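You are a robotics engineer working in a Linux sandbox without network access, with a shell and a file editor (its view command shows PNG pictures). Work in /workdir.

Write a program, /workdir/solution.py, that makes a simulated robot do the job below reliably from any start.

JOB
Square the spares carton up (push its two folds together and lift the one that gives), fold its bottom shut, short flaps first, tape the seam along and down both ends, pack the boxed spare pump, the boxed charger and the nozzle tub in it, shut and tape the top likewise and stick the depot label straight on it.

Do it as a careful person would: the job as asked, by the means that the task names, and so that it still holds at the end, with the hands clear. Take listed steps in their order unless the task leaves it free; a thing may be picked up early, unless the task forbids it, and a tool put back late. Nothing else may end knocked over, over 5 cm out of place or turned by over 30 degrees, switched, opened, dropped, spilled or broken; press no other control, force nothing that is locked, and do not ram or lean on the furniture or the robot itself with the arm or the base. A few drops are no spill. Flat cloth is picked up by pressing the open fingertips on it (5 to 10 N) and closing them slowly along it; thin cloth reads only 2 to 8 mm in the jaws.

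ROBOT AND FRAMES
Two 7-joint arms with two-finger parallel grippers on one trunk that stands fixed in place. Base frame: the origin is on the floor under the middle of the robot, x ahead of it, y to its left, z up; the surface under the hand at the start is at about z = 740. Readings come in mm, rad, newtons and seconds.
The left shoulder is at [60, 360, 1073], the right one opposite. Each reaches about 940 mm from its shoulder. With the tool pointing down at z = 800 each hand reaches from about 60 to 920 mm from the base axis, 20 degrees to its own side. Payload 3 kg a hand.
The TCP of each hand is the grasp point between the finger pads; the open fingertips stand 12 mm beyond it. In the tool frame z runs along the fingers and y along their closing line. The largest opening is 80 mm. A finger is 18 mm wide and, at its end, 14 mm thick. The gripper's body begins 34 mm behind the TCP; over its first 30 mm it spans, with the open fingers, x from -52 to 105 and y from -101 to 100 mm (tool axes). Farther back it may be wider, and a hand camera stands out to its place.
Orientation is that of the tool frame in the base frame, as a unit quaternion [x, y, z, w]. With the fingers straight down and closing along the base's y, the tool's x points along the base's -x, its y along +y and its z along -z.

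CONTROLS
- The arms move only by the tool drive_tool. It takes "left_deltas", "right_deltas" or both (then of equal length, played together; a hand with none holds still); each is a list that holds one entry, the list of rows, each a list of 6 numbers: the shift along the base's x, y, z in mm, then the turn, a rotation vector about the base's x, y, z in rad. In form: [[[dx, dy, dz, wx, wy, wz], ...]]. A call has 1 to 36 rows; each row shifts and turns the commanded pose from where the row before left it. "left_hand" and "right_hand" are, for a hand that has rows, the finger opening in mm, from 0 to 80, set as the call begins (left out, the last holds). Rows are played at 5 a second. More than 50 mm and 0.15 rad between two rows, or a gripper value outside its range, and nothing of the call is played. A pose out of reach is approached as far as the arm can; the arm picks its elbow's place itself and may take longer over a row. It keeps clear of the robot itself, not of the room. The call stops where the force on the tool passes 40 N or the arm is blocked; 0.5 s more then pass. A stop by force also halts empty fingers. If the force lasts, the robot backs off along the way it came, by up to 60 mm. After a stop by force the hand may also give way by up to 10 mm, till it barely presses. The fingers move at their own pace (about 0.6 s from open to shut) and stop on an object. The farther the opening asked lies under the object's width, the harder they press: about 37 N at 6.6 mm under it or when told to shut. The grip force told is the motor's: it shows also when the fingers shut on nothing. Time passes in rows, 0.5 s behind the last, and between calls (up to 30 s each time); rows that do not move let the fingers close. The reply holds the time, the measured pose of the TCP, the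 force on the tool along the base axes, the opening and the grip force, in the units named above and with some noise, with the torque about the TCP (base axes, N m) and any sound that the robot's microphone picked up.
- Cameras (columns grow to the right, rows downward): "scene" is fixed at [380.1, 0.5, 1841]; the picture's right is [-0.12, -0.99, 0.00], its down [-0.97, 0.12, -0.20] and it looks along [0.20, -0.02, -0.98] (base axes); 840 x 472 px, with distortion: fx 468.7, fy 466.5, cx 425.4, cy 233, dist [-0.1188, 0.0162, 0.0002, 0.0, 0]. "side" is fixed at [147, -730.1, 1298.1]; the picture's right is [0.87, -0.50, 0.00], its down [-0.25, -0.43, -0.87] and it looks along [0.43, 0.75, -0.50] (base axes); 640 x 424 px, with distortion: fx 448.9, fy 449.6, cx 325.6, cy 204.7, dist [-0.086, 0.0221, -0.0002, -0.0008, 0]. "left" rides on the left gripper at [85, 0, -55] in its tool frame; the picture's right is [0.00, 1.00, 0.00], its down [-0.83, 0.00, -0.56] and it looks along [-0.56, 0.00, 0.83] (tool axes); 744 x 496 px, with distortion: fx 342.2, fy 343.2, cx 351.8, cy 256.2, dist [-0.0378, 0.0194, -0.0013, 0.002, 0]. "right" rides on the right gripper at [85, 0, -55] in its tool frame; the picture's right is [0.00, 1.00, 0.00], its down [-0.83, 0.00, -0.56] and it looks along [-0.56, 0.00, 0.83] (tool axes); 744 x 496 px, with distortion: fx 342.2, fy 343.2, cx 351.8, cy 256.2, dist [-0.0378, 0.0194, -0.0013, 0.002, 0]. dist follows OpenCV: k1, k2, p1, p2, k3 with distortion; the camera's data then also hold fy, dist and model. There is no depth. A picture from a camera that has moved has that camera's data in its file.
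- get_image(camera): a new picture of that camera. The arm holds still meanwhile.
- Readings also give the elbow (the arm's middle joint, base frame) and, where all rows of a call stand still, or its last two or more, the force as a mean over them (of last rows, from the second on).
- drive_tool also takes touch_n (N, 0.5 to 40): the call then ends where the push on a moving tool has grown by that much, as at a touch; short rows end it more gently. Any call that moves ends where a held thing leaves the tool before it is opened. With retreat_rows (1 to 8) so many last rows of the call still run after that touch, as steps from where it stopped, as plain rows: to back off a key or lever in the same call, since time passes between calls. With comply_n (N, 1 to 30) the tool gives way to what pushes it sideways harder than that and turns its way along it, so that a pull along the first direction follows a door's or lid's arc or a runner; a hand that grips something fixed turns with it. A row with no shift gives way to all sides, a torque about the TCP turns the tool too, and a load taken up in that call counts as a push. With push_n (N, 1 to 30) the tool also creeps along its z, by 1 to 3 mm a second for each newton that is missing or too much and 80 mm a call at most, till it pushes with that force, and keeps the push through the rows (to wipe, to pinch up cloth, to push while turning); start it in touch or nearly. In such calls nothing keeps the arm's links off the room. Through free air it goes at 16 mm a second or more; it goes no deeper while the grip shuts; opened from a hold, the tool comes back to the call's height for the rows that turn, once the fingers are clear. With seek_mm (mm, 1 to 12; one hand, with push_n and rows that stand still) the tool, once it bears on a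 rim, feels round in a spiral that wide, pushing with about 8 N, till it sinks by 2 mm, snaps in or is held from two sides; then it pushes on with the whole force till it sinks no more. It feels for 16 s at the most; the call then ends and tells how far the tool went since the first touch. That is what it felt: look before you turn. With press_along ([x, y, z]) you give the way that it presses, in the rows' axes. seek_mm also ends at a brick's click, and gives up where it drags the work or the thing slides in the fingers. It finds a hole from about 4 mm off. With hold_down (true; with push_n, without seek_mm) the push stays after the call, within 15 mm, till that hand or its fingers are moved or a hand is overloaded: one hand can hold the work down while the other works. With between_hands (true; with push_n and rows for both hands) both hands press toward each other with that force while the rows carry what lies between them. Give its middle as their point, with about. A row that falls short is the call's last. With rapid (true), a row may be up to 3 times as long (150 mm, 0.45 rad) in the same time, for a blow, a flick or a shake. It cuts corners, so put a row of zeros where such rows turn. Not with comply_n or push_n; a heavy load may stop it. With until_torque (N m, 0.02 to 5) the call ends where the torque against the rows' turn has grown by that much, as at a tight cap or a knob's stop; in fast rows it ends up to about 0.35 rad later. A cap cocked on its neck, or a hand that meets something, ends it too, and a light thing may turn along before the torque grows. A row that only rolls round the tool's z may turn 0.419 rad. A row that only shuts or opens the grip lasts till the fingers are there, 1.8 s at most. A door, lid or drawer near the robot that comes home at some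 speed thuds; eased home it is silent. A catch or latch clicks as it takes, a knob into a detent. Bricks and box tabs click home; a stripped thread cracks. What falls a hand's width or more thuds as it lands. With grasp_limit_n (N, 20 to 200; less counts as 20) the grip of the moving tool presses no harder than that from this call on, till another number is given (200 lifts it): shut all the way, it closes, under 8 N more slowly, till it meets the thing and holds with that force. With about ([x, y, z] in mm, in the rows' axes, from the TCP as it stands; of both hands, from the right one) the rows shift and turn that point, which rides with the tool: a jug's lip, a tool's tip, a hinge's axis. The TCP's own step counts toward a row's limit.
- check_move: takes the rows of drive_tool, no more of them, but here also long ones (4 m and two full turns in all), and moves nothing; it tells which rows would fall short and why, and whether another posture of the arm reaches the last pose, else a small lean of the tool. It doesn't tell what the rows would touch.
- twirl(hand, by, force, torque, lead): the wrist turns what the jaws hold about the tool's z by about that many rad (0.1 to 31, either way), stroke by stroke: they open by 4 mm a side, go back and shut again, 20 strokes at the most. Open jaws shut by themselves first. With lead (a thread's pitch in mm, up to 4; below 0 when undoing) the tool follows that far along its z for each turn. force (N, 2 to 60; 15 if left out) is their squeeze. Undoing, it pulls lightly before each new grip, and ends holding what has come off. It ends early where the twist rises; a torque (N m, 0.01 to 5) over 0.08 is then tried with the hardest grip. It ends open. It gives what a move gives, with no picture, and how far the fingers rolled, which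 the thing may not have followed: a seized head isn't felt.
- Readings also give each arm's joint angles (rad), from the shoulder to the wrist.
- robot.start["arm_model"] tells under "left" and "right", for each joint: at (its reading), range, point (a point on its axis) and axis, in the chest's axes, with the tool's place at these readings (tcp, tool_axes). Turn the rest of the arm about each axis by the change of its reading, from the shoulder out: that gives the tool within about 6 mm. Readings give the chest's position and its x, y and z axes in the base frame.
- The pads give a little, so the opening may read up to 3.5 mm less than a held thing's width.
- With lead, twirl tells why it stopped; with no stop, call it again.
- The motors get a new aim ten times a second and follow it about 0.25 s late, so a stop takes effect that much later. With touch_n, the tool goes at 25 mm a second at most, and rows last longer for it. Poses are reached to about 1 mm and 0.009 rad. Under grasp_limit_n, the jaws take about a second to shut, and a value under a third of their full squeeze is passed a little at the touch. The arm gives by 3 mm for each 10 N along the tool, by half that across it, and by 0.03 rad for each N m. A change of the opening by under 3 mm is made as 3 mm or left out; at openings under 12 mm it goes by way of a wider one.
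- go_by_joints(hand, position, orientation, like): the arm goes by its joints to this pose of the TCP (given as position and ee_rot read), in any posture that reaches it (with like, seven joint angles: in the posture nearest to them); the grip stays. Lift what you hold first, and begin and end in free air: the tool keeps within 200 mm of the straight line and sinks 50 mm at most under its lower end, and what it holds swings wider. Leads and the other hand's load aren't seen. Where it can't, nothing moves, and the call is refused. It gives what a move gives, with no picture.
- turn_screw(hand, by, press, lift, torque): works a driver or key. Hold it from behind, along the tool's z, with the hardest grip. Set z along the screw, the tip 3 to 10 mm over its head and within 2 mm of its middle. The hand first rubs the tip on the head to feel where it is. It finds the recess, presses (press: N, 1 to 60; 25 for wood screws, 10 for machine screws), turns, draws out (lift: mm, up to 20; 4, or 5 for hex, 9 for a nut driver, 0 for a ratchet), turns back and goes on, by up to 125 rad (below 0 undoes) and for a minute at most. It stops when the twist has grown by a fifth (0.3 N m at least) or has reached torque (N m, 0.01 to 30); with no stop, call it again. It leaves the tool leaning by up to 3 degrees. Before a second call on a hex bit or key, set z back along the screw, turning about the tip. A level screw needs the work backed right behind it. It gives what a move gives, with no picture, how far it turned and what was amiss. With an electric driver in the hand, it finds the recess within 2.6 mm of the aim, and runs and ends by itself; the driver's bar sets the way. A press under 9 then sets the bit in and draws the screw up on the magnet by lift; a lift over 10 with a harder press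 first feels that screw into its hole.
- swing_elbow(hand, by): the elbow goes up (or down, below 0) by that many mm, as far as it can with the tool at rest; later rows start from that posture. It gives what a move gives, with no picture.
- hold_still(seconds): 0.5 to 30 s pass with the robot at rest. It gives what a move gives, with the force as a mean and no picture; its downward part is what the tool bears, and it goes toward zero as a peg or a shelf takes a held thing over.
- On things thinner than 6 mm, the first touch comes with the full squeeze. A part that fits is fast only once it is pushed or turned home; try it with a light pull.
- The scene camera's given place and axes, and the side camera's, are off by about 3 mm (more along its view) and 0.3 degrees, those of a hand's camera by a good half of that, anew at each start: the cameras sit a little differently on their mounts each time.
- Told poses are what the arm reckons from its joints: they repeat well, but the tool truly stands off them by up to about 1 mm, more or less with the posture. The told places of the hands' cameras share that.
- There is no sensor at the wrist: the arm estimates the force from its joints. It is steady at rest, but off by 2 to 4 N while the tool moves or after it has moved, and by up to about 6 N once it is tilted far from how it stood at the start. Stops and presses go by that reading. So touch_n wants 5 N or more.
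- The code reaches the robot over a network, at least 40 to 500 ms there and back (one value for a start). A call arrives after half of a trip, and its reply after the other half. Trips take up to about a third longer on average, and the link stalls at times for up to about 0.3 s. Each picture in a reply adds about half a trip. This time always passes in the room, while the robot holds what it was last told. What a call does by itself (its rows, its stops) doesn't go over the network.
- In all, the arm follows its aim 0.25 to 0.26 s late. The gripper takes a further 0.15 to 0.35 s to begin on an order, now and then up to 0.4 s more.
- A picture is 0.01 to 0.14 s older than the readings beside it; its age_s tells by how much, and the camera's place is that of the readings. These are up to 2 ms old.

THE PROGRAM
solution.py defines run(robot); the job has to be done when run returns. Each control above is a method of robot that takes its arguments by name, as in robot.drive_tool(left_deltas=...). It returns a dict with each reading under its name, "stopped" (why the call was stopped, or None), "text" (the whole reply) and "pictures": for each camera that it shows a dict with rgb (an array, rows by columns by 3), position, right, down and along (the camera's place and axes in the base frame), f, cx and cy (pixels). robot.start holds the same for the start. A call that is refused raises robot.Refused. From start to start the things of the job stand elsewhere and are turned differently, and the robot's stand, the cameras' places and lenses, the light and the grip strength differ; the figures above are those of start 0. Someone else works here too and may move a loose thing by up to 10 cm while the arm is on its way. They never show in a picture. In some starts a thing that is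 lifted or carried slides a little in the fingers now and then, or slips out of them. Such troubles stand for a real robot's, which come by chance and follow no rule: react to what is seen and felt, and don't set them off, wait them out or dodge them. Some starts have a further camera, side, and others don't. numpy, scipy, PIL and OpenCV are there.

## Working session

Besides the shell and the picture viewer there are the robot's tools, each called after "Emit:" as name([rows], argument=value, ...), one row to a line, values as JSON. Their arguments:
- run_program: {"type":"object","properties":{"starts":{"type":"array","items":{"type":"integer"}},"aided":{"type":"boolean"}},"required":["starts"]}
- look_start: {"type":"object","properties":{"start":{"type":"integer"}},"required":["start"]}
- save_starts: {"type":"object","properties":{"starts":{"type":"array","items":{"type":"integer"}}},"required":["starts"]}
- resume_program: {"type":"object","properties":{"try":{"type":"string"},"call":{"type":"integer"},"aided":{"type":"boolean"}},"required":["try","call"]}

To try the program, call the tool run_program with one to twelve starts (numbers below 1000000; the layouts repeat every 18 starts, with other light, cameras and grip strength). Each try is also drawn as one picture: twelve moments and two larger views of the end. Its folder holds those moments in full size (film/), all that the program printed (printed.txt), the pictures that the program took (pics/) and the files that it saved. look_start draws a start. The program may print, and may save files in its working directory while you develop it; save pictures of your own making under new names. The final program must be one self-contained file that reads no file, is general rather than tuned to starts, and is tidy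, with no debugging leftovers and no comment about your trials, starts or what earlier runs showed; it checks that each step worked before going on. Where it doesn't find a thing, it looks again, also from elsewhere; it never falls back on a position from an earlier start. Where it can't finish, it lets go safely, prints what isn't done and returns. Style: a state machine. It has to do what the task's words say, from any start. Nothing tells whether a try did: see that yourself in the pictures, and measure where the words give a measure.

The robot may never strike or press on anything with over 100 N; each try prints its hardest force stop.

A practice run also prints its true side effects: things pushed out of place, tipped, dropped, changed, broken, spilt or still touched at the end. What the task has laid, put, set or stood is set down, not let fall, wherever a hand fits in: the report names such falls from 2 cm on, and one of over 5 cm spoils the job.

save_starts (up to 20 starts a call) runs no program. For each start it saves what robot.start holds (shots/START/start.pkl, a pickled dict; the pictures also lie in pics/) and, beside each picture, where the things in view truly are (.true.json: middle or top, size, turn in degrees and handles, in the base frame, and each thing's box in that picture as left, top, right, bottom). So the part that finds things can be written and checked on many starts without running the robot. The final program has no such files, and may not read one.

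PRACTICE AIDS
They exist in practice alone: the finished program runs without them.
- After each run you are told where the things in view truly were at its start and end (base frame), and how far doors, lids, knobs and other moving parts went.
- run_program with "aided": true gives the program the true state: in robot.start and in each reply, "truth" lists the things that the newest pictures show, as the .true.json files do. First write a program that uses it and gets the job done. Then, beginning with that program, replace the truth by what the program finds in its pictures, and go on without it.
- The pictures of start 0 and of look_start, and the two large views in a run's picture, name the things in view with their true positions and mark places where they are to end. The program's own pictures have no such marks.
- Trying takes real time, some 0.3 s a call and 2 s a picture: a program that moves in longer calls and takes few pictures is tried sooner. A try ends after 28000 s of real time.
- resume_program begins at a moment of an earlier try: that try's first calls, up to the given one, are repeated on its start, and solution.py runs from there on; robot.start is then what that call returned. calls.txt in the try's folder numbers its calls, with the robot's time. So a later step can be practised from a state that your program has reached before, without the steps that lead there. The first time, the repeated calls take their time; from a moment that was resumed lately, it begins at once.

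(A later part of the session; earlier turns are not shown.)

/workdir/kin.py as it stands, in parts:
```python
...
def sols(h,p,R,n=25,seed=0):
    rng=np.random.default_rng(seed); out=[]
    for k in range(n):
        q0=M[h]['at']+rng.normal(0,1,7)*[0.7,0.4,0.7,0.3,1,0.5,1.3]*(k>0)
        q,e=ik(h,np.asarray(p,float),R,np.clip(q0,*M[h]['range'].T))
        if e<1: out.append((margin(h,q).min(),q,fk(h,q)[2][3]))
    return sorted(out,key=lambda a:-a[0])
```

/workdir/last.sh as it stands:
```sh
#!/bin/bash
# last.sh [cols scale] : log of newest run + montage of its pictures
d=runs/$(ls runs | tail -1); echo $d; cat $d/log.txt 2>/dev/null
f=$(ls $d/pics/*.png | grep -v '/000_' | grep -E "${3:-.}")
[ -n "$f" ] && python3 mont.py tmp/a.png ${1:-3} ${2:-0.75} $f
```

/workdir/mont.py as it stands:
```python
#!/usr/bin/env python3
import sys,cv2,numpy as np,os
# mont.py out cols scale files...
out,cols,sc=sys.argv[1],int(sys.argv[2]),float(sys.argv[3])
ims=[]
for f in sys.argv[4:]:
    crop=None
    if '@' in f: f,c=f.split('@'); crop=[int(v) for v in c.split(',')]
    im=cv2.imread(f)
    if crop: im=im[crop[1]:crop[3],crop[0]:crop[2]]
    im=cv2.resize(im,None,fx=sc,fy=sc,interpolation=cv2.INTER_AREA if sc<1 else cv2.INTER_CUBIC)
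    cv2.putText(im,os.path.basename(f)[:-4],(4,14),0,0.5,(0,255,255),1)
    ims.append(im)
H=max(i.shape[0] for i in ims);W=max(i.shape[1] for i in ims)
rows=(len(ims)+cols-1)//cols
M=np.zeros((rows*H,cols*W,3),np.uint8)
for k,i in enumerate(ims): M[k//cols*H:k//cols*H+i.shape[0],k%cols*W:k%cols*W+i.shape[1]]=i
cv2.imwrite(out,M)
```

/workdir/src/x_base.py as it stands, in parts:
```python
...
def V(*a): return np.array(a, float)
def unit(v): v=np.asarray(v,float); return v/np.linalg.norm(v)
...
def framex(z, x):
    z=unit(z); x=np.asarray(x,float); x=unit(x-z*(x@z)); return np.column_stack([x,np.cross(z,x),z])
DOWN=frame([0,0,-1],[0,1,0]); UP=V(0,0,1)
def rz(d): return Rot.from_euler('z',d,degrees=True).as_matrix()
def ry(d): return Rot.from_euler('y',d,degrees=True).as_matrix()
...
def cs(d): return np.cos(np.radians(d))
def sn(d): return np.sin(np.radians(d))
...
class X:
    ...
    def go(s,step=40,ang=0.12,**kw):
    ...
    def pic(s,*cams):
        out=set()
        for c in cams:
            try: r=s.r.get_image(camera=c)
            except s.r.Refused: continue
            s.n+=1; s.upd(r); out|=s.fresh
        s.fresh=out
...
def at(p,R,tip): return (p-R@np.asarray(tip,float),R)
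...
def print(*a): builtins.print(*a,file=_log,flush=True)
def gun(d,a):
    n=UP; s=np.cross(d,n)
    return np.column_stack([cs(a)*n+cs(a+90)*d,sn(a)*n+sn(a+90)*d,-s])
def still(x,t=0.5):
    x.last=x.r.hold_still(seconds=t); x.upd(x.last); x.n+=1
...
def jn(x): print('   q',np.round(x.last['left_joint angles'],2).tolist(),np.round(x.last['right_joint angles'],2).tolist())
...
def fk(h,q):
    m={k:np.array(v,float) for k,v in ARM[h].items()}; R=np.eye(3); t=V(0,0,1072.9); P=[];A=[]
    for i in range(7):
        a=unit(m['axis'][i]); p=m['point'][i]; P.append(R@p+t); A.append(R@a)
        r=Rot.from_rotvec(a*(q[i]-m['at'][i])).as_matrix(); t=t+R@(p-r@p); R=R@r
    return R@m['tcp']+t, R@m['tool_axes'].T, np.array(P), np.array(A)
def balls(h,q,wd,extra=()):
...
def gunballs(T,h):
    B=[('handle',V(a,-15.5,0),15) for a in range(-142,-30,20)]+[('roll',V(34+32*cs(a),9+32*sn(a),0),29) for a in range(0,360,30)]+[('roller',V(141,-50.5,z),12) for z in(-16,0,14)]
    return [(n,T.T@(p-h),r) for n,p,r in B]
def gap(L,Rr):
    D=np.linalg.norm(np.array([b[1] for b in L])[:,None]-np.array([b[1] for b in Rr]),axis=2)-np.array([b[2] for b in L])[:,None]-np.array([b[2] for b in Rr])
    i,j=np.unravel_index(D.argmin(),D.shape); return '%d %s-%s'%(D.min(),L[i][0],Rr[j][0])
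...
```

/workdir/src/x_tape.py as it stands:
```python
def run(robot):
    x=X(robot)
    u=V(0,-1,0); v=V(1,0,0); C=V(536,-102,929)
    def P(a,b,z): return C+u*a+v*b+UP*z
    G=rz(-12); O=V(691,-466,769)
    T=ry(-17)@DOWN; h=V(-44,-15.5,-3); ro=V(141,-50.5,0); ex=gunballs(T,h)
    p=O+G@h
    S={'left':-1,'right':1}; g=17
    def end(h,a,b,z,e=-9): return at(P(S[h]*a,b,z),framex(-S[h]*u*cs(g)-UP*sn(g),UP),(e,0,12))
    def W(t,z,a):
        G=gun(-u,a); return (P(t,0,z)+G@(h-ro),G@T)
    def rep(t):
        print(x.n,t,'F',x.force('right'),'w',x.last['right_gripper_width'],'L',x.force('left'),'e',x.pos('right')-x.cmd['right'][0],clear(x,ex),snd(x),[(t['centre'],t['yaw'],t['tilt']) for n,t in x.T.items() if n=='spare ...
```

View /workdir/tmp/a.png

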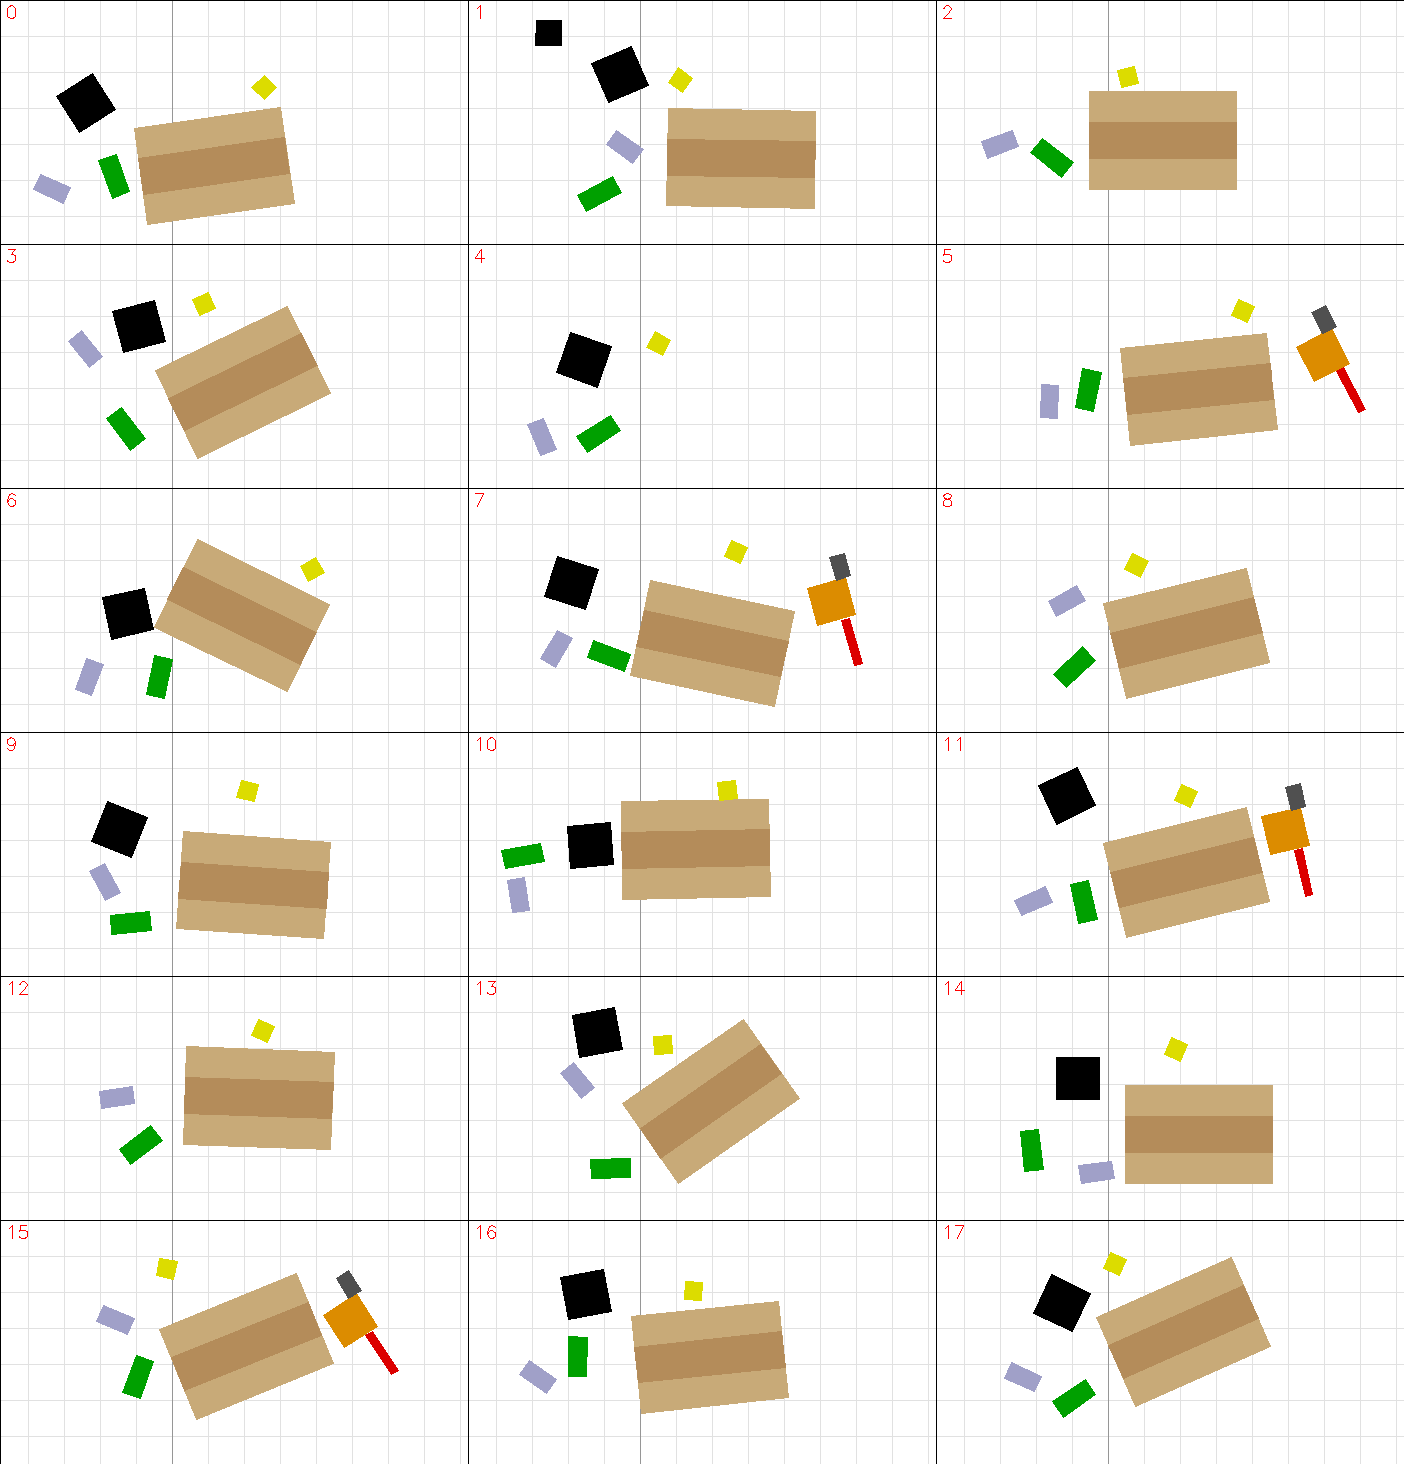

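```bash
cd /workdir && cat > tmp/k2.py <<'EOF'
import sys,os; sys.path.insert(0,'/workdir'); os.chdir('/workdir/tmp')
exec(open('/workdir/src/x_base.py').read()); print=builtins.print
import kin
np.set_printoptions(precision=2, suppress=True, linewidth=200)
T=ry(-17)@DOWN; h=V(-44,-15.5,-3); ro=V(141,-50.5,0)
def W(C,yaw,t,z,a):
    u=rz(yaw)@V(0,-1,0); G=gun(-u,a); return (C+u*t+UP*z+G@(h-ro),G@T)
path=[(135,-60,220),(135,0,200),(100,12,175),(0,12,160),(-110,12,130),(-125,12,100),(-135,-60,100)]
for C,yaw in [(V(536,-100,929),0),(V(536,-200,929),0),(V(536,-100,845),0),(V(590,-150,845),0)]:
    print(C,yaw)
    for w in path:
        S=kin.sols('right',*W(C,yaw,*w),n=40)
        o=[]
        for f in (lambda q:q[4]<-1,lambda q:abs(q[4])<=1,lambda q:q[4]>1):
            s=[s for s in S if f(s[1]) and s[2][2]>1100]
            o.append('%.2f %s'%(s[0][0],np.round(s[0][1],1)) if s else '-')
        print('  ',w,' | '.join(o))
EOF
time python3 tmp/k2.py
```

```text
[ 536. -100.  929.] 0
   (135, -60, 220) - | - | 0.15 [-0.2 -0.2  0.1  2.8  2.7  0.8  1. ]
   (135, 0, 200) 0.27 [-1.9  1.5  1.8  2.8 -2.6  0.8 -1.4] | - | 0.27 [-1.  -0.9  1.1  2.7  2.6  0.6  1.6]
   (100, 12, 175) 0.49 [-0.1 -0.4  0.3  2.5 -2.4  0.3 -0.6] | 0.00 [-0.8 -0.6  1.2  2.8  0.1 -0.6 -2.7] | 0.35 [-0.9 -1.   1.3  2.5  2.5  0.2  1.5]
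   (0, 12, 160) 0.65 [-0.6 -0.6  1.1  2.4 -1.6  0.3 -1.2] | 0.43 [-0.8 -1.1  1.3  2.6 -0.5 -0.1 -2. ] | 0.21 [-1.  -1.   1.6  2.1  2.7 -0.3  1.2]
   (-110, 12, 130) 1.16 [ 1.1  0.3 -0.   1.9 -1.6  1.2 -1.8] | - | -
   (-125, 12, 100) 1.02 [ 1.1  0.7 -0.   1.6 -1.6  1.4 -2.3] | 0.58 [-1.2 -1.1  2.   1.6 -0.8  0.8 -2.5] | -
   (-135, -60, 100) 0.86 [ 1.1  0.9  0.1  1.5 -1.7  1.5 -2.2] | 0.55 [-1.3 -1.2  2.2  1.5 -0.9  0.9 -2.4] | -
[ 536. -200.  929.] 0
   (135, -60, 220) - | - | 0.41 [ 1.  -0.6 -1.4  2.6  2.4  0.6  0.7]
   (135, 0, 200) 0.23 [ 1.  -1.2 -1.4  2.6 -2.6  0.4 -1.3] | - | 0.37 [-0.4 -0.4  0.2  2.7  2.5  0.5  1. ]
   (100, 12, 175) 0.38 [ 0.8 -0.7 -0.8  2.7 -2.5  0.5 -1.1] | - | 0.38 [-1.  -1.1  1.2  2.7  2.5  0.5  1.5]
   (0, 12, 160) 0.56 [-0.6 -0.6  0.9  2.5 -2.1  0.2 -0.9] | 0.18 [-0.9 -1.   1.2  2.8 -0.3 -0.4 -2.3] | 0.18 [-0.9 -1.   1.4  2.3  2.7 -0.   1.1]
   (-110, 12, 130) 0.86 [-1.1 -0.3  2.   2.2 -1.6  0.9 -1.7] | - | -
   (-125, 12, 100) 1.10 [ 1.1  0.5 -0.   1.9 -1.7  1.4 -2.1] | - | -
   (-135, -60, 100) 1.08 [ 1.   0.6  0.1  1.9 -1.7  1.4 -2. ] | - | -
[ 536. -100.  845.] 0
   (135, -60, 220) - | - | 0.16 [ 1.7 -0.3 -1.9  2.7  2.7  0.9  0.6]
   (135, 0, 200) - | - | -
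   (100, 12, 175) 0.38 [ 0.4 -0.3 -0.1  2.6 -2.5  0.6 -0.6] | - | 0.15 [-1.  -1.3  1.5  2.6  2.7  0.3  1.6]
   (0, 12, 160) 0.68 [-0.9 -0.9  1.4  2.4 -1.8  0.1 -0.7] | 0.31 [-0.9 -1.2  1.5  2.6 -0.4 -0.3 -1.8] | 0.18 [-1.  -1.2  1.7  2.1  2.7 -0.2  1.5]
   (-110, 12, 130) 1.15 [ 1.   0.5  0.   1.9 -1.7  1.2 -1.7] | - | -
   (-125, 12, 100) 0.86 [ 1.1  0.9  0.   1.5 -1.7  1.5 -2.2] | 0.58 [-1.4 -1.1  2.2  1.5 -0.9  0.9 -2.3] | -
   (-135, -60, 100) 0.68 [ 1.1  1.  -0.   1.4 -1.6  1.4 -2.1] | 0.43 [-1.4 -1.3  2.3  1.4 -0.9  1.  -2.3] | -
[ 590. -150.  845.] 0
   (135, -60, 220) - | - | 0.28 [-1.4  0.5  1.   2.5  2.6  0.8  0.6]
   (135, 0, 200) 0.01 [ 1.3 -1.4 -1.6  2.6 -2.9  0.6 -1.3] | - | 0.08 [-1.4 -0.5  1.4  2.6  2.8  0.8  1.1]
   (100, 12, 175) 0.22 [-1.5  1.1  1.7  2.6 -2.6  1.  -1.4] | - | 0.05 [-1.2 -1.1  1.5  2.5  2.8  0.5  1.3]
   (0, 12, 160) 0.65 [-0.8 -0.   1.4  2.4 -2.1  0.7 -1. ] | 0.09 [-1.2 -1.4  1.5  2.5 -0.6 -0.5 -1.6] | 0.19 [-1.1 -1.4  1.7  2.2  2.4  0.1  1.9]
   (-110, 12, 130) 1.12 [ 1.   0.5 -0.1  1.9 -1.7  1.1 -1.7] | - | -
   (-125, 12, 100) 0.91 [ 1.   0.8  0.   1.6 -1.7  1.4 -2.1] | - | -
   (-135, -60, 100) 0.73 [ 1.1  1.  -0.1  1.5 -1.7  1.3 -2.1] | - | -
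real	0m12.408s
user	0m12.456s
sys	0m0.046s
```

```bash
cd /workdir && python3 - <<'EOF'
s=open('tmp/k2.py').read()
s=s[:s.index('for C,yaw')]+'''
def end(C,yaw,hd,a,b,z,g=17):
    u=rz(yaw)@V(0,-1,0); S=1 if hd=='right' else -1
    return at(C+u*S*a+np.cross(UP,u)*b+UP*z,framex(-S*u*cs(g)-UP*sn(g),UP),(-9,0,12))
def best(hd,pose,f):
    s=[s for s in kin.sols(hd,*pose,n=40) if f(s[1]) and s[2][2]>1200]
    return '%.2f %s W%s'%(s[0][0],np.round(s[0][1],1),kin.fk(hd,s[0][1])[2][4].round()) if s else '-'
if __name__=='__main__':
  for C,yaw in [(V(560,-150,929),20),(V(560,-150,845),20),(V(560,-150,929),35),(V(560,-150,845),35)]:
    print(C,yaw)
    for w in path[:2]+path[3:4]+path[-1:]: print('  ',w,best('right',W(C,yaw,*w),lambda q:q[4]<0))
    print('   endR',best('right',end(C,yaw,'right',140,0,30),lambda q:q[4]<0))
    print('   endL',best('left',end(C,yaw,'left',140,0,30),lambda q:q[4]>0))
'''
open('tmp/k2.py','w').write(s)
EOF
python3 tmp/k2.py
```

```text
[ 560. -150.  929.] 20
   (135, -60, 220) 0.00 [ 1.8 -1.  -2.2  2.3 -1.2 -0.6 -2.6] W[ 462. -516.  950.]
   (135, 0, 200) 0.18 [ 1.5 -1.1 -1.6  2.2 -2.7  0.  -1.3] W[ 500. -533. 1143.]
   (0, 12, 160) 0.47 [-1.5  0.7  2.   2.5 -2.4  0.7 -1.5] W[ 388. -245. 1217.]
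   (-135, -60, 100) 0.89 [ 1.1  0.5  0.1  2.1 -2.   1.3 -1.9] W[ 256.   90. 1023.]
   endR -
   endL 0.66 [-0.2  0.2  0.8  2.4  2.2  0.7  0.4] W[ 417.  142. 1109.]
[ 560. -150.  845.] 20
   (135, -60, 220) -
   (135, 0, 200) -
   (0, 12, 160) 0.23 [-1.5  0.3  2.   2.5 -2.6  0.7 -1. ] W[ 391. -214. 1168.]
   (-135, -60, 100) 0.89 [ 1.2  0.7 -0.   2.  -2.   1.3 -1.8] W[256.  99. 944.]
   endR -
   endL 0.62 [-0.2  0.5  0.8  2.3  2.2  0.7  0.1] W[ 440.  148. 1031.]
[ 560. -150.  929.] 35
   (135, -60, 220) -
   (135, 0, 200) 0.17 [ 1.9 -0.9 -2.   1.9 -2.  -0.4 -1.9] W[ 578. -530. 1094.]
   (0, 12, 160) 0.25 [-1.5  0.8  1.9  2.5 -2.6  0.4 -1.5] W[ 419. -286. 1216.]
   (-135, -60, 100) 0.69 [-0.7 -0.9  1.9  2.4 -1.9  0.6 -1.4] W[ 192.   44. 1034.]
   endR -
   endL 0.11 [ 1.3  0.1 -0.6  2.5  2.8  0.7  0.3] W[ 356.  100. 1113.]
[ 560. -150.  845.] 35
   (135, -60, 220) -
   (135, 0, 200) -
   (0, 12, 160) 0.00 [ 1.8 -0.9 -1.4  2.5 -2.9  0.6 -1.4] W[ 419. -282. 1140.]
   (-135, -60, 100) 0.63 [ 1.1  0.5  0.1  2.3 -2.2  1.4 -1.6] W[198.  25. 948.]
   endR -
   endL 0.06 [ 0.1  0.4  0.6  2.4  2.8  0.8 -0. ] W[ 379.  115. 1032.]
```

```bash
cd /workdir && cat > tmp/k3.py <<'EOF'
import sys; sys.path.insert(0,'/workdir/tmp')
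from k2 import *
for yaw in (-30,-20,-10,45,60,75):
  for C in [V(560,-150,845),V(560,-150,929)][:1 if yaw>0 else 2]:
    print(C,yaw)
    for w in path[:2]+path[3:4]+path[-1:]: print('  ',w,best('right',W(C,yaw,*w),lambda q:q[4]*yaw>0))
    if yaw<0:
      print('   endR',best('right',end(C,yaw,'right',140,0,30),lambda q:q[4]>0),'endL',best('left',end(C,yaw,'left',140,0,30),lambda q:q[4]>0))
EOF
python3 tmp/k3.py
```

```text
[ 560. -150.  845.] -30
   (135, -60, 220) 0.06 [-1.1 -1.   1.8  3.  -2.6  0.6  1.6] W[ 265. -272. 1009.]
   (135, 0, 200) 0.17 [-0.8 -0.9  1.1  2.9 -2.5  0.3  0.6] W[ 296. -259. 1145.]
   (0, 12, 160) 0.77 [ 0.2  0.1  0.5  2.3 -1.6  1.3 -1.2] W[ 393.  -69. 1158.]
   (-135, -60, 100) -
   endR 0.36 [-1.1  0.2  0.9  2.7  1.8  1.   0.3] W[ 379. -417. 1029.] endL 0.82 [0.3 0.9 0.  1.4 1.2 1.5 0.8] W[ 669.  167. 1006.]
[ 560. -150.  929.] -30
   (135, -60, 220) 0.02 [-0.8 -1.   1.3  3.  -2.8  0.4  1.5] W[ 265. -275. 1095.]
   (135, 0, 200) 0.21 [-0.6 -1.   0.7  2.8 -2.4  0.1  0.2] W[ 282. -291. 1231.]
   (0, 12, 160) 0.80 [ 1.3 -0.  -0.6  2.2 -1.5  1.2 -1.3] W[ 384.  -76. 1230.]
   (-135, -60, 100) -
   endR 0.29 [ 1.2 -0.5 -1.3  2.7  1.6  0.7  0.5] W[ 361. -410. 1106.] endL 0.97 [ 0.3  0.8 -0.   1.5  1.2  1.6  0.9] W[ 666.  171. 1084.]
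[ 560. -150.  845.] -20
   (135, -60, 220) 0.00 [-1.4 -0.9  1.8  2.9 -2.9  1.   1.6] W[ 290. -316. 1003.]
   (135, 0, 200) 0.15 [-0.1 -0.4  0.2  2.9 -2.7  0.6  0.1] W[ 309. -344. 1146.]
   (0, 12, 160) 0.68 [-1.1 -0.2  1.7  2.4 -1.6  0.9 -1.1] W[ 383.  -98. 1161.]
   (-135, -60, 100) -
   endR 0.50 [-0.2  0.3  0.   2.5  1.6  1.2  0.4] W[ 420. -442. 1026.] endL 0.98 [0.3 0.7 0.  1.7 1.3 1.4 0.7] W[ 617.  178. 1011.]
[ 560. -150.  929.] -20
   (135, -60, 220) -
   (135, 0, 200) 0.21 [ 0.  -0.6 -0.1  2.8 -2.5  0.4 -0.2] W[ 300. -368. 1221.]
   (0, 12, 160) 0.71 [ 0.4 -0.1  0.2  2.3 -1.6  1.  -1.3] W[ 374. -107. 1231.]
   (-135, -60, 100) -
   endR 0.44 [ 1.   0.  -1.2  2.6  1.5  1.3  0.6] W[ 404. -439. 1103.] endL 1.14 [0.3 0.6 0.  1.7 1.3 1.4 0.8] W[ 611.  182. 1088.]
[ 560. -150.  845.] -10
   (135, -60, 220) -
   (135, 0, 200) -
   (0, 12, 160) 0.64 [-0.9 -0.4  1.5  2.4 -1.7  0.5 -1. ] W[ 382. -120. 1169.]
   (-135, -60, 100) -
   endR 0.68 [ 0.7  0.6 -1.   2.4  1.6  1.7  0.4] W[ 469. -462. 1025.] endL 1.11 [0.3 0.6 0.  1.9 1.5 1.2 0.6] W[ 565.  180. 1015.]
[ 560. -150.  929.] -10
   (135, -60, 220) -
   (135, 0, 200) 0.25 [ 0.9 -0.9 -1.1  2.8 -2.6  0.6 -0.8] W[ 327. -447. 1179.]
   (0, 12, 160) 0.65 [-0.6 -0.4  1.1  2.4 -1.6  0.6 -1.3] W[ 372. -137. 1235.]
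   (-135, -60, 100) -
   endR 0.63 [ 0.9  0.4 -1.2  2.4  1.5  1.7  0.6] W[ 457. -462. 1103.] endL 1.07 [ 0.5  0.4 -0.1  2.   1.5  1.3  0.8] W[ 557.  184. 1092.]
[ 560. -150.  845.] 45
   (135, -60, 220) 0.70 [-0.5  0.7  0.4  1.8  1.6  1.   1.4] W[ 612. -471. 1019.]
   (135, 0, 200) 0.97 [-1.1  0.7  1.1  2.   1.5  0.5  1.1] W[ 565. -415. 1126.]
   (0, 12, 160) 0.26 [-0.9 -0.8  1.4  2.6  2.6  0.9  0.7] W[ 346. -184. 1140.]
   (-135, -60, 100) -
[ 560. -150.  845.] 60
   (135, -60, 220) 0.53 [-0.1  0.9 -0.   1.5  1.6  1.3  1.6] W[ 682. -445. 1008.]
   (135, 0, 200) 0.82 [-0.2  0.5  0.1  1.8  1.5  1.1  1.3] W[ 624. -403. 1117.]
   (0, 12, 160) 0.50 [ 1.3 -0.3 -1.   2.5  2.2  0.6  0.1] W[ 400. -253. 1176.]
   (-135, -60, 100) 0.03 [-0.3  1.   0.9  2.9  2.8  1.7 -2.2] W[ 189. -179.  921.]
[ 560. -150.  845.] 75
   (135, -60, 220) -
   (135, 0, 200) 0.73 [ 0.2  0.7 -0.3  1.5  1.6  1.4  1.3] W[ 683. -379. 1111.]
   (0, 12, 160) 0.51 [ 1.4 -0.3 -1.2  2.5  1.7  0.7  0.3] W[ 416. -288. 1166.]
   (-135, -60, 100) 0.04 [-0.7  0.9  0.8  3.   2.3  1.3 -2.2] W[ 207. -273.  923.]
```

```bash
cd /workdir && cat > tmp/k4.py <<'EOF'
import sys; sys.path.insert(0,'/workdir/tmp')
from k2 import *
ex=gunballs(T,h)
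for C in (V(536,-102,929),V(536,-102,845),V(536,-180,929)):
  qs=[kin.ik('right',*W(C,0,*w),[0.77,0.57,0.4,1.72,-1.75,1.48,-2.08])[0] for w in ((-105,12,115),(-135,-60,115))]
  print(C,[kin.fk('right',q)[2][3:5].round() .tolist() for q in qs])
  for name,R in (('cam robot',DOWN),('cam left',framex(-UP,V(0,1,0))),('cam right',framex(-UP,V(0,-1,0))),('cam right t25',framex(V(0,-sn(25),-cs(25)),V(0,-1,0))),('cam right t40',framex(V(0,-sn(40),-cs(40)),V(0,-1,0)))):
    for off in (V(0,0,12),V(0,-40,12),V(55,0,12)):
      q,e=kin.ik('left',C+off,R,[0.4,0.3,0.3,1.9,0.2,0.9,0.6])
      print('  ',name,off,round(e),q,gap(balls('left',q,80),balls('right',qs[0],22,ex)),'|',gap(balls('left',q,80),balls('right',qs[1],22,ex)))
EOF
python3 tmp/k4.py | head -34
```

```text
[ 536. -102.  929.] [[[202.0, -184.0, 1309.0], [329.0, 142.0, 1131.0]], [[222.0, -146.0, 1260.0], [330.0, 175.0, 1062.0]]]
   cam robot [ 0.  0. 12.] 0 [ 0.56  0.49  0.23  1.74 -0.14  0.93  0.86] 11 fore-roll | 49 slab-roll
   cam robot [  0. -40.  12.] 0 [ 0.62  0.58  0.24  1.6  -0.16  0.98  0.9 ] 36 fore-roll | 78 elbow-fore
   cam robot [55.  0. 12.] 0 [ 0.54  0.62  0.21  1.53 -0.15  1.01  0.8 ] 24 fore-roll | 63 slab-roll
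   cam left [ 0.  0. 12.] 0 [ 0.39  0.52  0.43  1.73 -0.26  0.94 -0.64] 12 fore-roll | 43 cam-roll
   cam left [  0. -40.  12.] 0 [ 0.46  0.61  0.44  1.59 -0.29  1.   -0.59] 37 fore-roll | 81 cam-roll
   cam left [55.  0. 12.] 0 [ 0.39  0.65  0.41  1.53 -0.29  1.03 -0.7 ] 26 fore-roll | 58 cam-roll
   cam right [ 0.  0. 12.] 0 [ 1.37  0.61 -0.71  1.72  0.46  0.99  2.07] 17 fore-roll | 84 fore-fore
   cam right [  0. -40.  12.] 0 [ 1.42  0.72 -0.77  1.57  0.55  1.07  2.08] 45 fore-roll | 61 elbow-fore
   cam right [55.  0. 12.] 0 [ 1.14  0.68 -0.54  1.52  0.38  1.05  2.08] 16 fore-roll | 39 elbow-fore
   cam right t25 [ 0.  0. 12.] 0 [0.57 0.4  0.17 1.97 0.51 0.54 1.88] -39 fore-roll | -5 fore-roll
   cam right t25 [  0. -40.  12.] 0 [0.63 0.47 0.16 1.86 0.47 0.55 1.97] -34 fore-roll | 19 fore-roll
   cam right t25 [55.  0. 12.] 0 [0.56 0.51 0.13 1.79 0.48 0.63 1.87] -64 fore-roll | 2 fore-roll
   cam right t40 [ 0.  0. 12.] 0 [0.4  0.41 0.35 2.01 0.99 0.46 1.42] -35 wrist-roll | 11 fore-roll
   cam right t40 [  0. -40.  12.] 0 [0.46 0.47 0.35 1.92 0.92 0.43 1.52] -3 wrist-roll | 29 fore-roll
   cam right t40 [55.  0. 12.] 0 [0.4  0.51 0.29 1.85 0.88 0.54 1.48] -43 fore-roll | -31 fore-roll
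[ 536. -102.  845.] [[[222.0, -159.0, 1273.0], [332.0, 149.0, 1054.0]], [[236.0, -123.0, 1214.0], [333.0, 181.0, 984.0]]]
   cam robot [ 0.  0. 12.] 0 [ 0.6   0.62  0.19  1.76 -0.15  0.77  0.87] 11 fore-roll | 49 slab-roll
   cam robot [  0. -40.  12.] 0 [ 0.65  0.7   0.19  1.62 -0.17  0.83  0.91] 36 fore-roll | 67 elbow-fore
   cam robot [55.  0. 12.] 0 [ 0.57  0.74  0.17  1.56 -0.15  0.86  0.8 ] 24 fore-roll | 59 elbow-fore
   cam left [ 0.  0. 12.] 0 [ 0.42  0.66  0.39  1.75 -0.33  0.8  -0.6 ] 13 fore-roll | 43 cam-roll
   cam left [  0. -40.  12.] 0 [ 0.48  0.74  0.39  1.61 -0.35  0.86 -0.56] 38 fore-roll | 74 elbow-fore
   cam left [55.  0. 12.] 0 [ 0.41  0.77  0.38  1.55 -0.34  0.89 -0.67] 27 fore-roll | 58 cam-roll
   cam right [ 0.  0. 12.] 0 [ 1.22  0.69 -0.51  1.74  0.44  0.82  2.08] 11 fore-roll | 73 elbow-fore
   cam right [  0. -40.  12.] 0 [ 1.31  0.81 -0.61  1.6   0.55  0.91  2.08] 42 elbow-fore | 56 elbow-fore
   cam right [55.  0. 12.] 0 [ 1.06  0.78 -0.42  1.54  0.38  0.9   2.08] 16 fore-roll | 35 elbow-fore
   cam right t25 [ 0.  0. 12.] 0 [0.58 0.56 0.19 1.95 0.6  0.4  1.77] -18 fore-roll | 3 fore-roll
   cam right t25 [  0. -40.  12.] 0 [0.64 0.62 0.17 1.85 0.54 0.42 1.86] -17 fore-roll | 25 fore-roll
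   cam right t25 [55.  0. 12.] 0 [0.56 0.66 0.14 1.77 0.55 0.5  1.78] -56 fore-roll | -2 fore-roll
   cam right t40 [ 0.  0. 12.] 0 [0.35 0.6  0.42 1.97 1.08 0.34 1.24] -35 wrist-roll | 33 wrist-roll
   cam right t40 [  0. -40.  12.] 0 [0.42 0.66 0.42 1.88 1.01 0.32 1.35] -3 wrist-roll | 53 fore-roll
   cam right t40 [55.  0. 12.] 0 [0.37 0.68 0.35 1.81 0.95 0.43 1.34] -36 fore-roll | -14 fore-roll
[ 536. -180.  929.] [[[181.0, -227.0, 1346.0], [331.0, 69.0, 1137.0]], [[212.0, -187.0, 1304.0], [333.0, 104.0, 1069.0]]]
   cam robot [ 0.  0. 12.] 0 [ 0.67  0.67  0.24  1.44 -0.17  1.05  0.94] 12 fore-roll | 49 slab-roll
```

```bash
cd /workdir && cat src/x_base.py src/x_tape.py - > solution.py <<'EOF'
    x.cmd['right']=W(-118,7,130)
    RL=framex(-UP,-u)
    x.go(left=(V(680,330,1200),None),ang=0.06); rep('away')
    x.go(right=W(-112,7,115),left=(V(620,250,1200),RL),step=20,ang=0.06); rep('lean'); jn(x)
    x.go(left=(V(600,50,1200),RL),step=20); rep('over1'); jn(x)
    x.go(left=(P(50,20,200),RL),step=20); rep('over2'); jn(x)
    x.go(left=(P(50,0,30),RL),step=20); rep('over3'); jn(x)
    x.go(left=(P(50,0,2),RL),step=4); rep('press'); jn(x); x.pic('side')
    for a in (0,30,60,90):
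        x.go(right=W(-122-11*sn(a),11*cs(a)-2,115),step=3); rep(('edge',a))
    for t,z in ((133,-10),(133,-20),(131,-30),(129,-40),(126,-50),(123,-60)):
        x.go(right=W(-t,z,115),step=5); still(x); rep((t,z))
    x.pic('side'); print(x.T['red tape gun'])
    for a in (125,135,145):
        x.go(right=W(-130,-60,a),ang=0.05); rep(a)
    for t in (145,160,175,190,205):
        x.go(right=W(-t,-60,135),step=10); rep(t)
    x.go(left=[(P(50,20,200),RL),(V(600,50,1250),RL),(V(620,300,1250),RL)],step=20); rep('back')
    x.go(right=W(-150,100,165),step=20,ang=0.06)
    x.go(left=(V(650,250,1010),framex(unit(V(-0.35,-1,-0.1)),UP)),ang=0.06); x.pic('left')
EOF
```

```text
(no output)
```

Emit:
resume_program(try="030_start16", call=150, aided=true)

```text
start 16: the program ran to its end; ended at 517 s after 38 calls; force stops 1, the hardest at 44 N; side effects: sc gun is still touched; picture: runs/034_start16/film.png
truly, at the start (base frame, mm): spares carton middle [610.0, -107.0, 742.0], turned -84.0 degrees; boxed spare pump middle [620.0, 175.0, 763.0], turned -1.0 degrees; spares carton inside top [566.0, -111.0, 828.0], turned -84.0 degrees; boxed charger middle [563.0, 286.0, 759.0], turned -125.0 degrees; nozzle tub middle [803.0, -146.0, 759.0], turned 87.0 degrees; depot label middle [767.0, 147.0, 815.0], turned -79.0 degrees; spares carton front bottom flap middle [517.0, -116.0, 742.0], turned to 0.0 degrees (shut 90.0, open 0.0); spares carton left bottom flap middle [517.0, -81.0, 749.0], turned to 0.0 degrees (shut 90.0, open 0.0); spares carton back bottom flap middle [533.0, -285.0, 752.0], turned to 0.0 degrees (shut 90.0, open 0.0); spares carton left wall middle [606.0, -72.0, 749.0], turned to 2.0 degrees (shut 90.0, open 0.0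); spares carton back wall middle [627.0, -276.0, 752.0], turned to 178.0 degrees (shut 90.0, open 0.0); spares carton right bottom flap middle [541.0, -319.0, 745.0], turned to -0.0 degrees (shut 90.0, open 0.0); spares carton right wall middle [630.0, -311.0, 745.0], turned to 2.0 degrees (shut 90.0, open 0.0); label feeder middle [793.0, 152.0, 777.0], turned -79.0 degrees; spares carton left top flap middle [696.0, -63.0, 749.0], turned to 0.0 degrees (shut 90.0, open 0.0); spares carton front top flap middle [703.0, -97.0, 742.0], turned to 0.0 degrees (shut 90.0, open 0.0)
truly, at the end (base frame, mm): spares carton middle [447.0, -102.0, 876.0], turned -90.0 degrees; boxed spare pump middle [620.0, 175.0, 763.0], turned -1.0 degrees; spares carton inside top [534.0, -102.0, 921.0], turned -90.0 degrees; boxed charger middle [563.0, 286.0, 759.0], turned -125.0 degrees; nozzle tub middle [803.0, -146.0, 759.0], turned 87.0 degrees; depot label middle [767.0, 147.0, 815.0], turned -79.0 degrees; red tape gun middle [530.0, 39.0, 1194.0], turned -116.0 degrees; spares carton left bottom flap middle [535.0, -24.0, 923.0], turned to 90.0 degrees (shut 90.0, open 0.0); spares carton left wall middle [535.0, 20.0, 876.0], turned to 89.9 degrees (shut 90.0, open 0.0); spares carton back bottom flap middle [578.0, -102.0, 927.0], turned to 90.3 degrees (shut 90.0, open 0.0); spares carton front bottom flap middle [490.0, -102.0, 927.0], turned to 90.2 degrees (shut 90.0, open 0.0); label feeder middle [793.0, 152.0, 777.0], turned -79.0 degrees; spares carton right bottom flap middle [534.0, -181.0, 923.0], turned to 90.0 degrees (shut 90.0, open 0.0); spares carton back wall middle [621.0, -103.0, 876.0], turned to 90.1 degrees (shut 90.0, open 0.0); spares carton left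 top flap middle [535.0, 19.0, 787.0], turned to 1.3 degrees (shut 90.0, open 0.0); spares carton right wall middle [533.0, -224.0, 876.0], turned to 89.9 degrees (shut 90.0, open 0.0)
truly, parts that move: spares carton front bottom flap turns from 90 (shut) to 0 (open) degrees: 0 at the start, 0 to 90.3 on the way, 90.2 at the end; spares carton left bottom flap turns from 90 (shut) to 0 (open) degrees: 0 at the start, 0 to 90 on the way, 90 at the end; spares carton back bottom flap turns from 90 (shut) to 0 (open) degrees: 0 at the start, 0 to 90.3 on the way, 90.3 at the end; spares carton left wall turns from 90 (shut) to 0 (open) degrees: 2 at the start, 2 to 89.9 on the way, 89.9 at the end; spares carton back wall turns from 90 (shut) to 0 (open) degrees: 178 at the start, 90.1 to 178 on the way, 90.1 at the end; spares carton right bottom flap turns from 90 (shut) to 0 (open) degrees: -0 at the start, -0 to 90 on the way, 90 at the end; spares carton right wall turns from 90 (shut) to 0 (open) degrees: 2 at the start, 2 to 89.9 on the way, 89.9 at the end; spares carton left top flap turns from 90 (shut) to 0 (open) degrees: 0 at the start, 0 to 1.3 on the way, 1.3 at the end
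```

```bash
cd /workdir && ./last.sh 3 0.85 'left|side'; tail -2 runs/$(ls runs | tail -1)/calls.txt
```

```text
runs/034_start16
1 away F [-2.1  1.5 -1.5] w 22.1 L [ 1.7 -0.1 -0.7] e [-0.2  0.5  0.6] 143 elbow-wrist [] [([450.0, -101.0, 876.0], -90.0, 90)] [90.3, 90.3]
  OFF 3 left 83.5 2.33 [-0.318, 1.014, 0.384, 0.456, 0.78, 2.419, 1.03]
  OFF 3 right 35.7 0.19 [0.696, 0.429, 0.421, 1.834, -1.714, 1.377, -1.904]
3 lean F [-3.   0.3 -0.9] w 22.1 L [ 2.6  1.2 -0.6] e [  0.1 -20.9  29. ] 95 elbow-wrist [] [([450.0, -101.0, 876.0], -90.0, 90)] [90.3, 90.3]
   q [-0.32, 1.01, 0.38, 0.46, 0.78, 2.42, 1.03] [0.7, 0.43, 0.42, 1.83, -1.71, 1.38, -1.9]
  OFF 4 left 82.5 2.33 [-0.138, 0.672, 0.387, 1.058, 0.824, 1.995, 0.965]
4 over1 F [-5.4  0.5 -3.1] w 22.1 L [ 2.6  1.1 -0.3] e [  0.1 -20.8  28.8] 81 slab-handle [] [([450.0, -101.0, 876.0], -90.0, 90)] [90.3, 90.2]
   q [-0.14, 0.67, 0.39, 1.06, 0.82, 2.0, 0.96] [0.7, 0.43, 0.42, 1.84, -1.72, 1.38, -1.9]
  OFF 5 left 81.9 2.33 [0.131, 0.717, 0.445, 1.19, 0.841, 1.611, 0.986]
5 over2 F [-4.6  0.  -2.3] w 22.1 L [ 3.3  1.4 -0.8] e [  0.1 -20.9  28.8] 34 slab-roll [] [([450.0, -101.0, 876.0], -90.0, 90)] [90.2, 90.2]
   q [0.13, 0.72, 0.44, 1.19, 0.84, 1.61, 0.99] [0.7, 0.43, 0.42, 1.84, -1.72, 1.38, -1.9]
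  OFF 6 left 82.4 2.33 [0.147, 0.831, 0.414, 1.401, 0.824, 1.417, 0.73]
6 over3 F [-4.7  1.1 -0.5] w 22.0 L [2.7 0.4 1.2] e [ -0.1 -21.   29. ] -5 slab-roller [] [([449.0, -101.0, 876.0], -90.0, 90)] [90.2, 90.3]
   q [0.15, 0.83, 0.41, 1.4, 0.82, 1.42, 0.73] [0.7, 0.43, 0.42, 1.83, -1.71, 1.38, -1.91]
7 press F [-3.7  0.2 -1.4] w 22.0 L [ 3.5 -0.9 31.1] e [ -0.4 -20.9  29. ] -9 slab-roller [] [([447.0, -101.0, 876.0], -90.0, 90)] [90.3, 90.3]
   q [0.25, 0.83, 0.27, 1.37, 0.91, 1.48, 0.72] [0.7, 0.43, 0.42, 1.83, -1.71, 1.38, -1.9]
9 ('edge', 0) F [-5.4 -1.2 -6.8] w 22.0 L [ 2.5  1.  29.9] e [ -0.6 -21.   27.7] -1 slab-roller [] [([447.0, -101.0, 876.0], -90.0, 90)] [90.3, 90.3]
10 ('edge', 30) F [-3.3 -1.  -7.3] w 22.0 L [ 2.6  0.7 29.7] e [ -0.4 -21.2  28.5] 1 slab-roller [] [([447.0, -101.0, 876.0], -90.0, 90)] [90.3, 90.3]
11 ('edge', 60) F [-3.  -1.1 -5.6] w 22.0 L [ 2.7  0.6 29.6] e [ -0.3 -21.3  28.3] 5 slab-roller [] [([447.0, -101.0, 876.0], -90.0, 90)] [90.3, 90.3]
12 ('edge', 90) F [-4.2  1.2 -4.7] w 22.0 L [ 2.4  0.6 29.8] e [ -0.2 -21.   27.9] 10 slab-roller [] [([447.0, -101.0, 876.0], -90.0, 90)] [90.3, 90.3]
14 (133, -10) F [-4.6  4.5 -0.9] w 22.0 L [ 2.7  0.7 29.6] e [ -0.7 -19.9  29.5] 16 slab-roller [] [([447.0, -101.0, 876.0], -90.0, 90)] [90.3, 90.3]
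16 (133, -20) F [-2.  10.1  8.8] w 22.0 L [ 2.3  0.4 29.4] e [ -3.1 -16.7  35.6] 17 slab-roller [] [([446.0, -101.0, 876.0], -90.0, 90)] [90.3, 90.3]
18 (131, -30) F [-3.2 15.4 13.9] w 22.8 L [ 2.1  0.3 29.4] e [ -3.7 -14.7  37.2] 20 fore-roll [] [([446.0, -101.0, 876.0], -90.0, 90)] [90.3, 90.3]
20 (129, -40) F [-3.3 13.6  9.7] w 23.7 L [ 1.8  0.4 29.5] e [ -2.8 -15.2  36.2] 16 slab-roll [] [([446.0, -101.0, 876.0], -90.0, 90)] [90.3, 90.2]
22 (126, -50) F [-2.5 22.9 21.8] w 23.7 L [ 1.7 -0.1 29.3] e [ -4.9 -11.1  41.7] 15 slab-roll [] [([446.0, -102.0, 876.0], -90.0, 90)] [90.3, 90.2]
  STOP 23 stopped in row 3 (right hand): the force on the tool passed its limit at 44 N (the readings are from after the stop); the commanded pose is now the me
24 (123, -60) F [-4.5  1.2 -7.1] w 23.3 L [3.5 2.4 4.3] e [-1.3  1.7  1.7] 14 slab-roll [] [([446.0, -102.0, 876.0], -90.0, 90)] [90.3, 90.2]
{'name': 'red tape gun', 'centre': [526.0, 132.0, 1023.0], 'size': [307.0, 125.0, 58.0], 'yaw': -100.0, 'tilt': 86, 'foot_top_z': [875.0, 1171.0], 'handles': [[538.0, 214.0, 1070.0]]}
26 125 F [-5.6 -0.4 -5.6] w 23.3 L [3.9 2.6 4.5] e [-1.2  1.9  1.7] 6 slab-roll [] [([446.0, -102.0, 876.0], -90.0, 90)] [90.3, 90.2]
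27 135 F [-2.3 -1.3 -8.5] w 23.3 L [3.8 2.8 4.5] e [-2.1  1.3  1.3] 0 slab-roll [] [([446.0, -102.0, 876.0], -90.0, 90)] [90.3, 90.2]
28 145 F [-4.   0.4 -6.4] w 23.1 L [4.2 2.9 4. ] e [-1.3  1.7  1.4] -10 slab-roll [] [([446.0, -102.0, 876.0], -90.0, 90)] [90.3, 90.2]
29 145 F [-1.8 -1.2 -6.6] w 23.0 L [4.  2.1 4.1] e [-1.6  1.1  1.2] 4 slab-roll [] [([446.0, -102.0, 876.0], -90.0, 90)] [90.3, 90.2]
30 160 F [-3.  -0.2 -6.4] w 23.0 L [3.7 2.  4.3] e [-1.3  0.9  1.2] 13 slab-roll [] [([446.0, -102.0, 876.0], -90.0, 90)] [90.3, 90.2]
31 175 F [-3.7 -1.8 -7.9] w 23.0 L [3.8 1.8 4.1] e [-0.8  0.5  0.7] 19 fore-roll ['heard: snap'] [([446.0, -102.0, 876.0], -90.0, 90)] [90.3, 90.2]
32 190 F [-1.6  0.2 -6.8] w 23.0 L [3.8 1.9 4.1] e [-1.6  1.   2. ] 18 fore-roll [] [([446.0, -102.0, 876.0], -90.0, 90)] [90.3, 90.2]
33 205 F [-1.7  0.  -6.3] w 23.0 L [4.  1.9 4.2] e [-1.5  0.5  1.3] 19 fore-roll [] [([446.0, -102.0, 876.0], -90.0, 90)] [90.3, 90.2]
  OFF 34 left 74.4 2.34 [-0.264, 0.946, 0.553, 0.468, 0.778, 2.335, 1.244]
34 back F [-5.   0.7 -6. ] w 23.0 L [ 2.3  0.6 -0.2] e [-1.6  0.4  1.7] 73 elbow-wrist [] [([447.0, -102.0, 876.0], -90.0, 90)] [90.3, 90.2]
  OFF 37 left 112.2 1.36 [0.012, 0.124, 0.016, 2.059, 1.477, 1.058, 2.068]
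187 515.8 s drive_tool
188 516.3 s get_image
```

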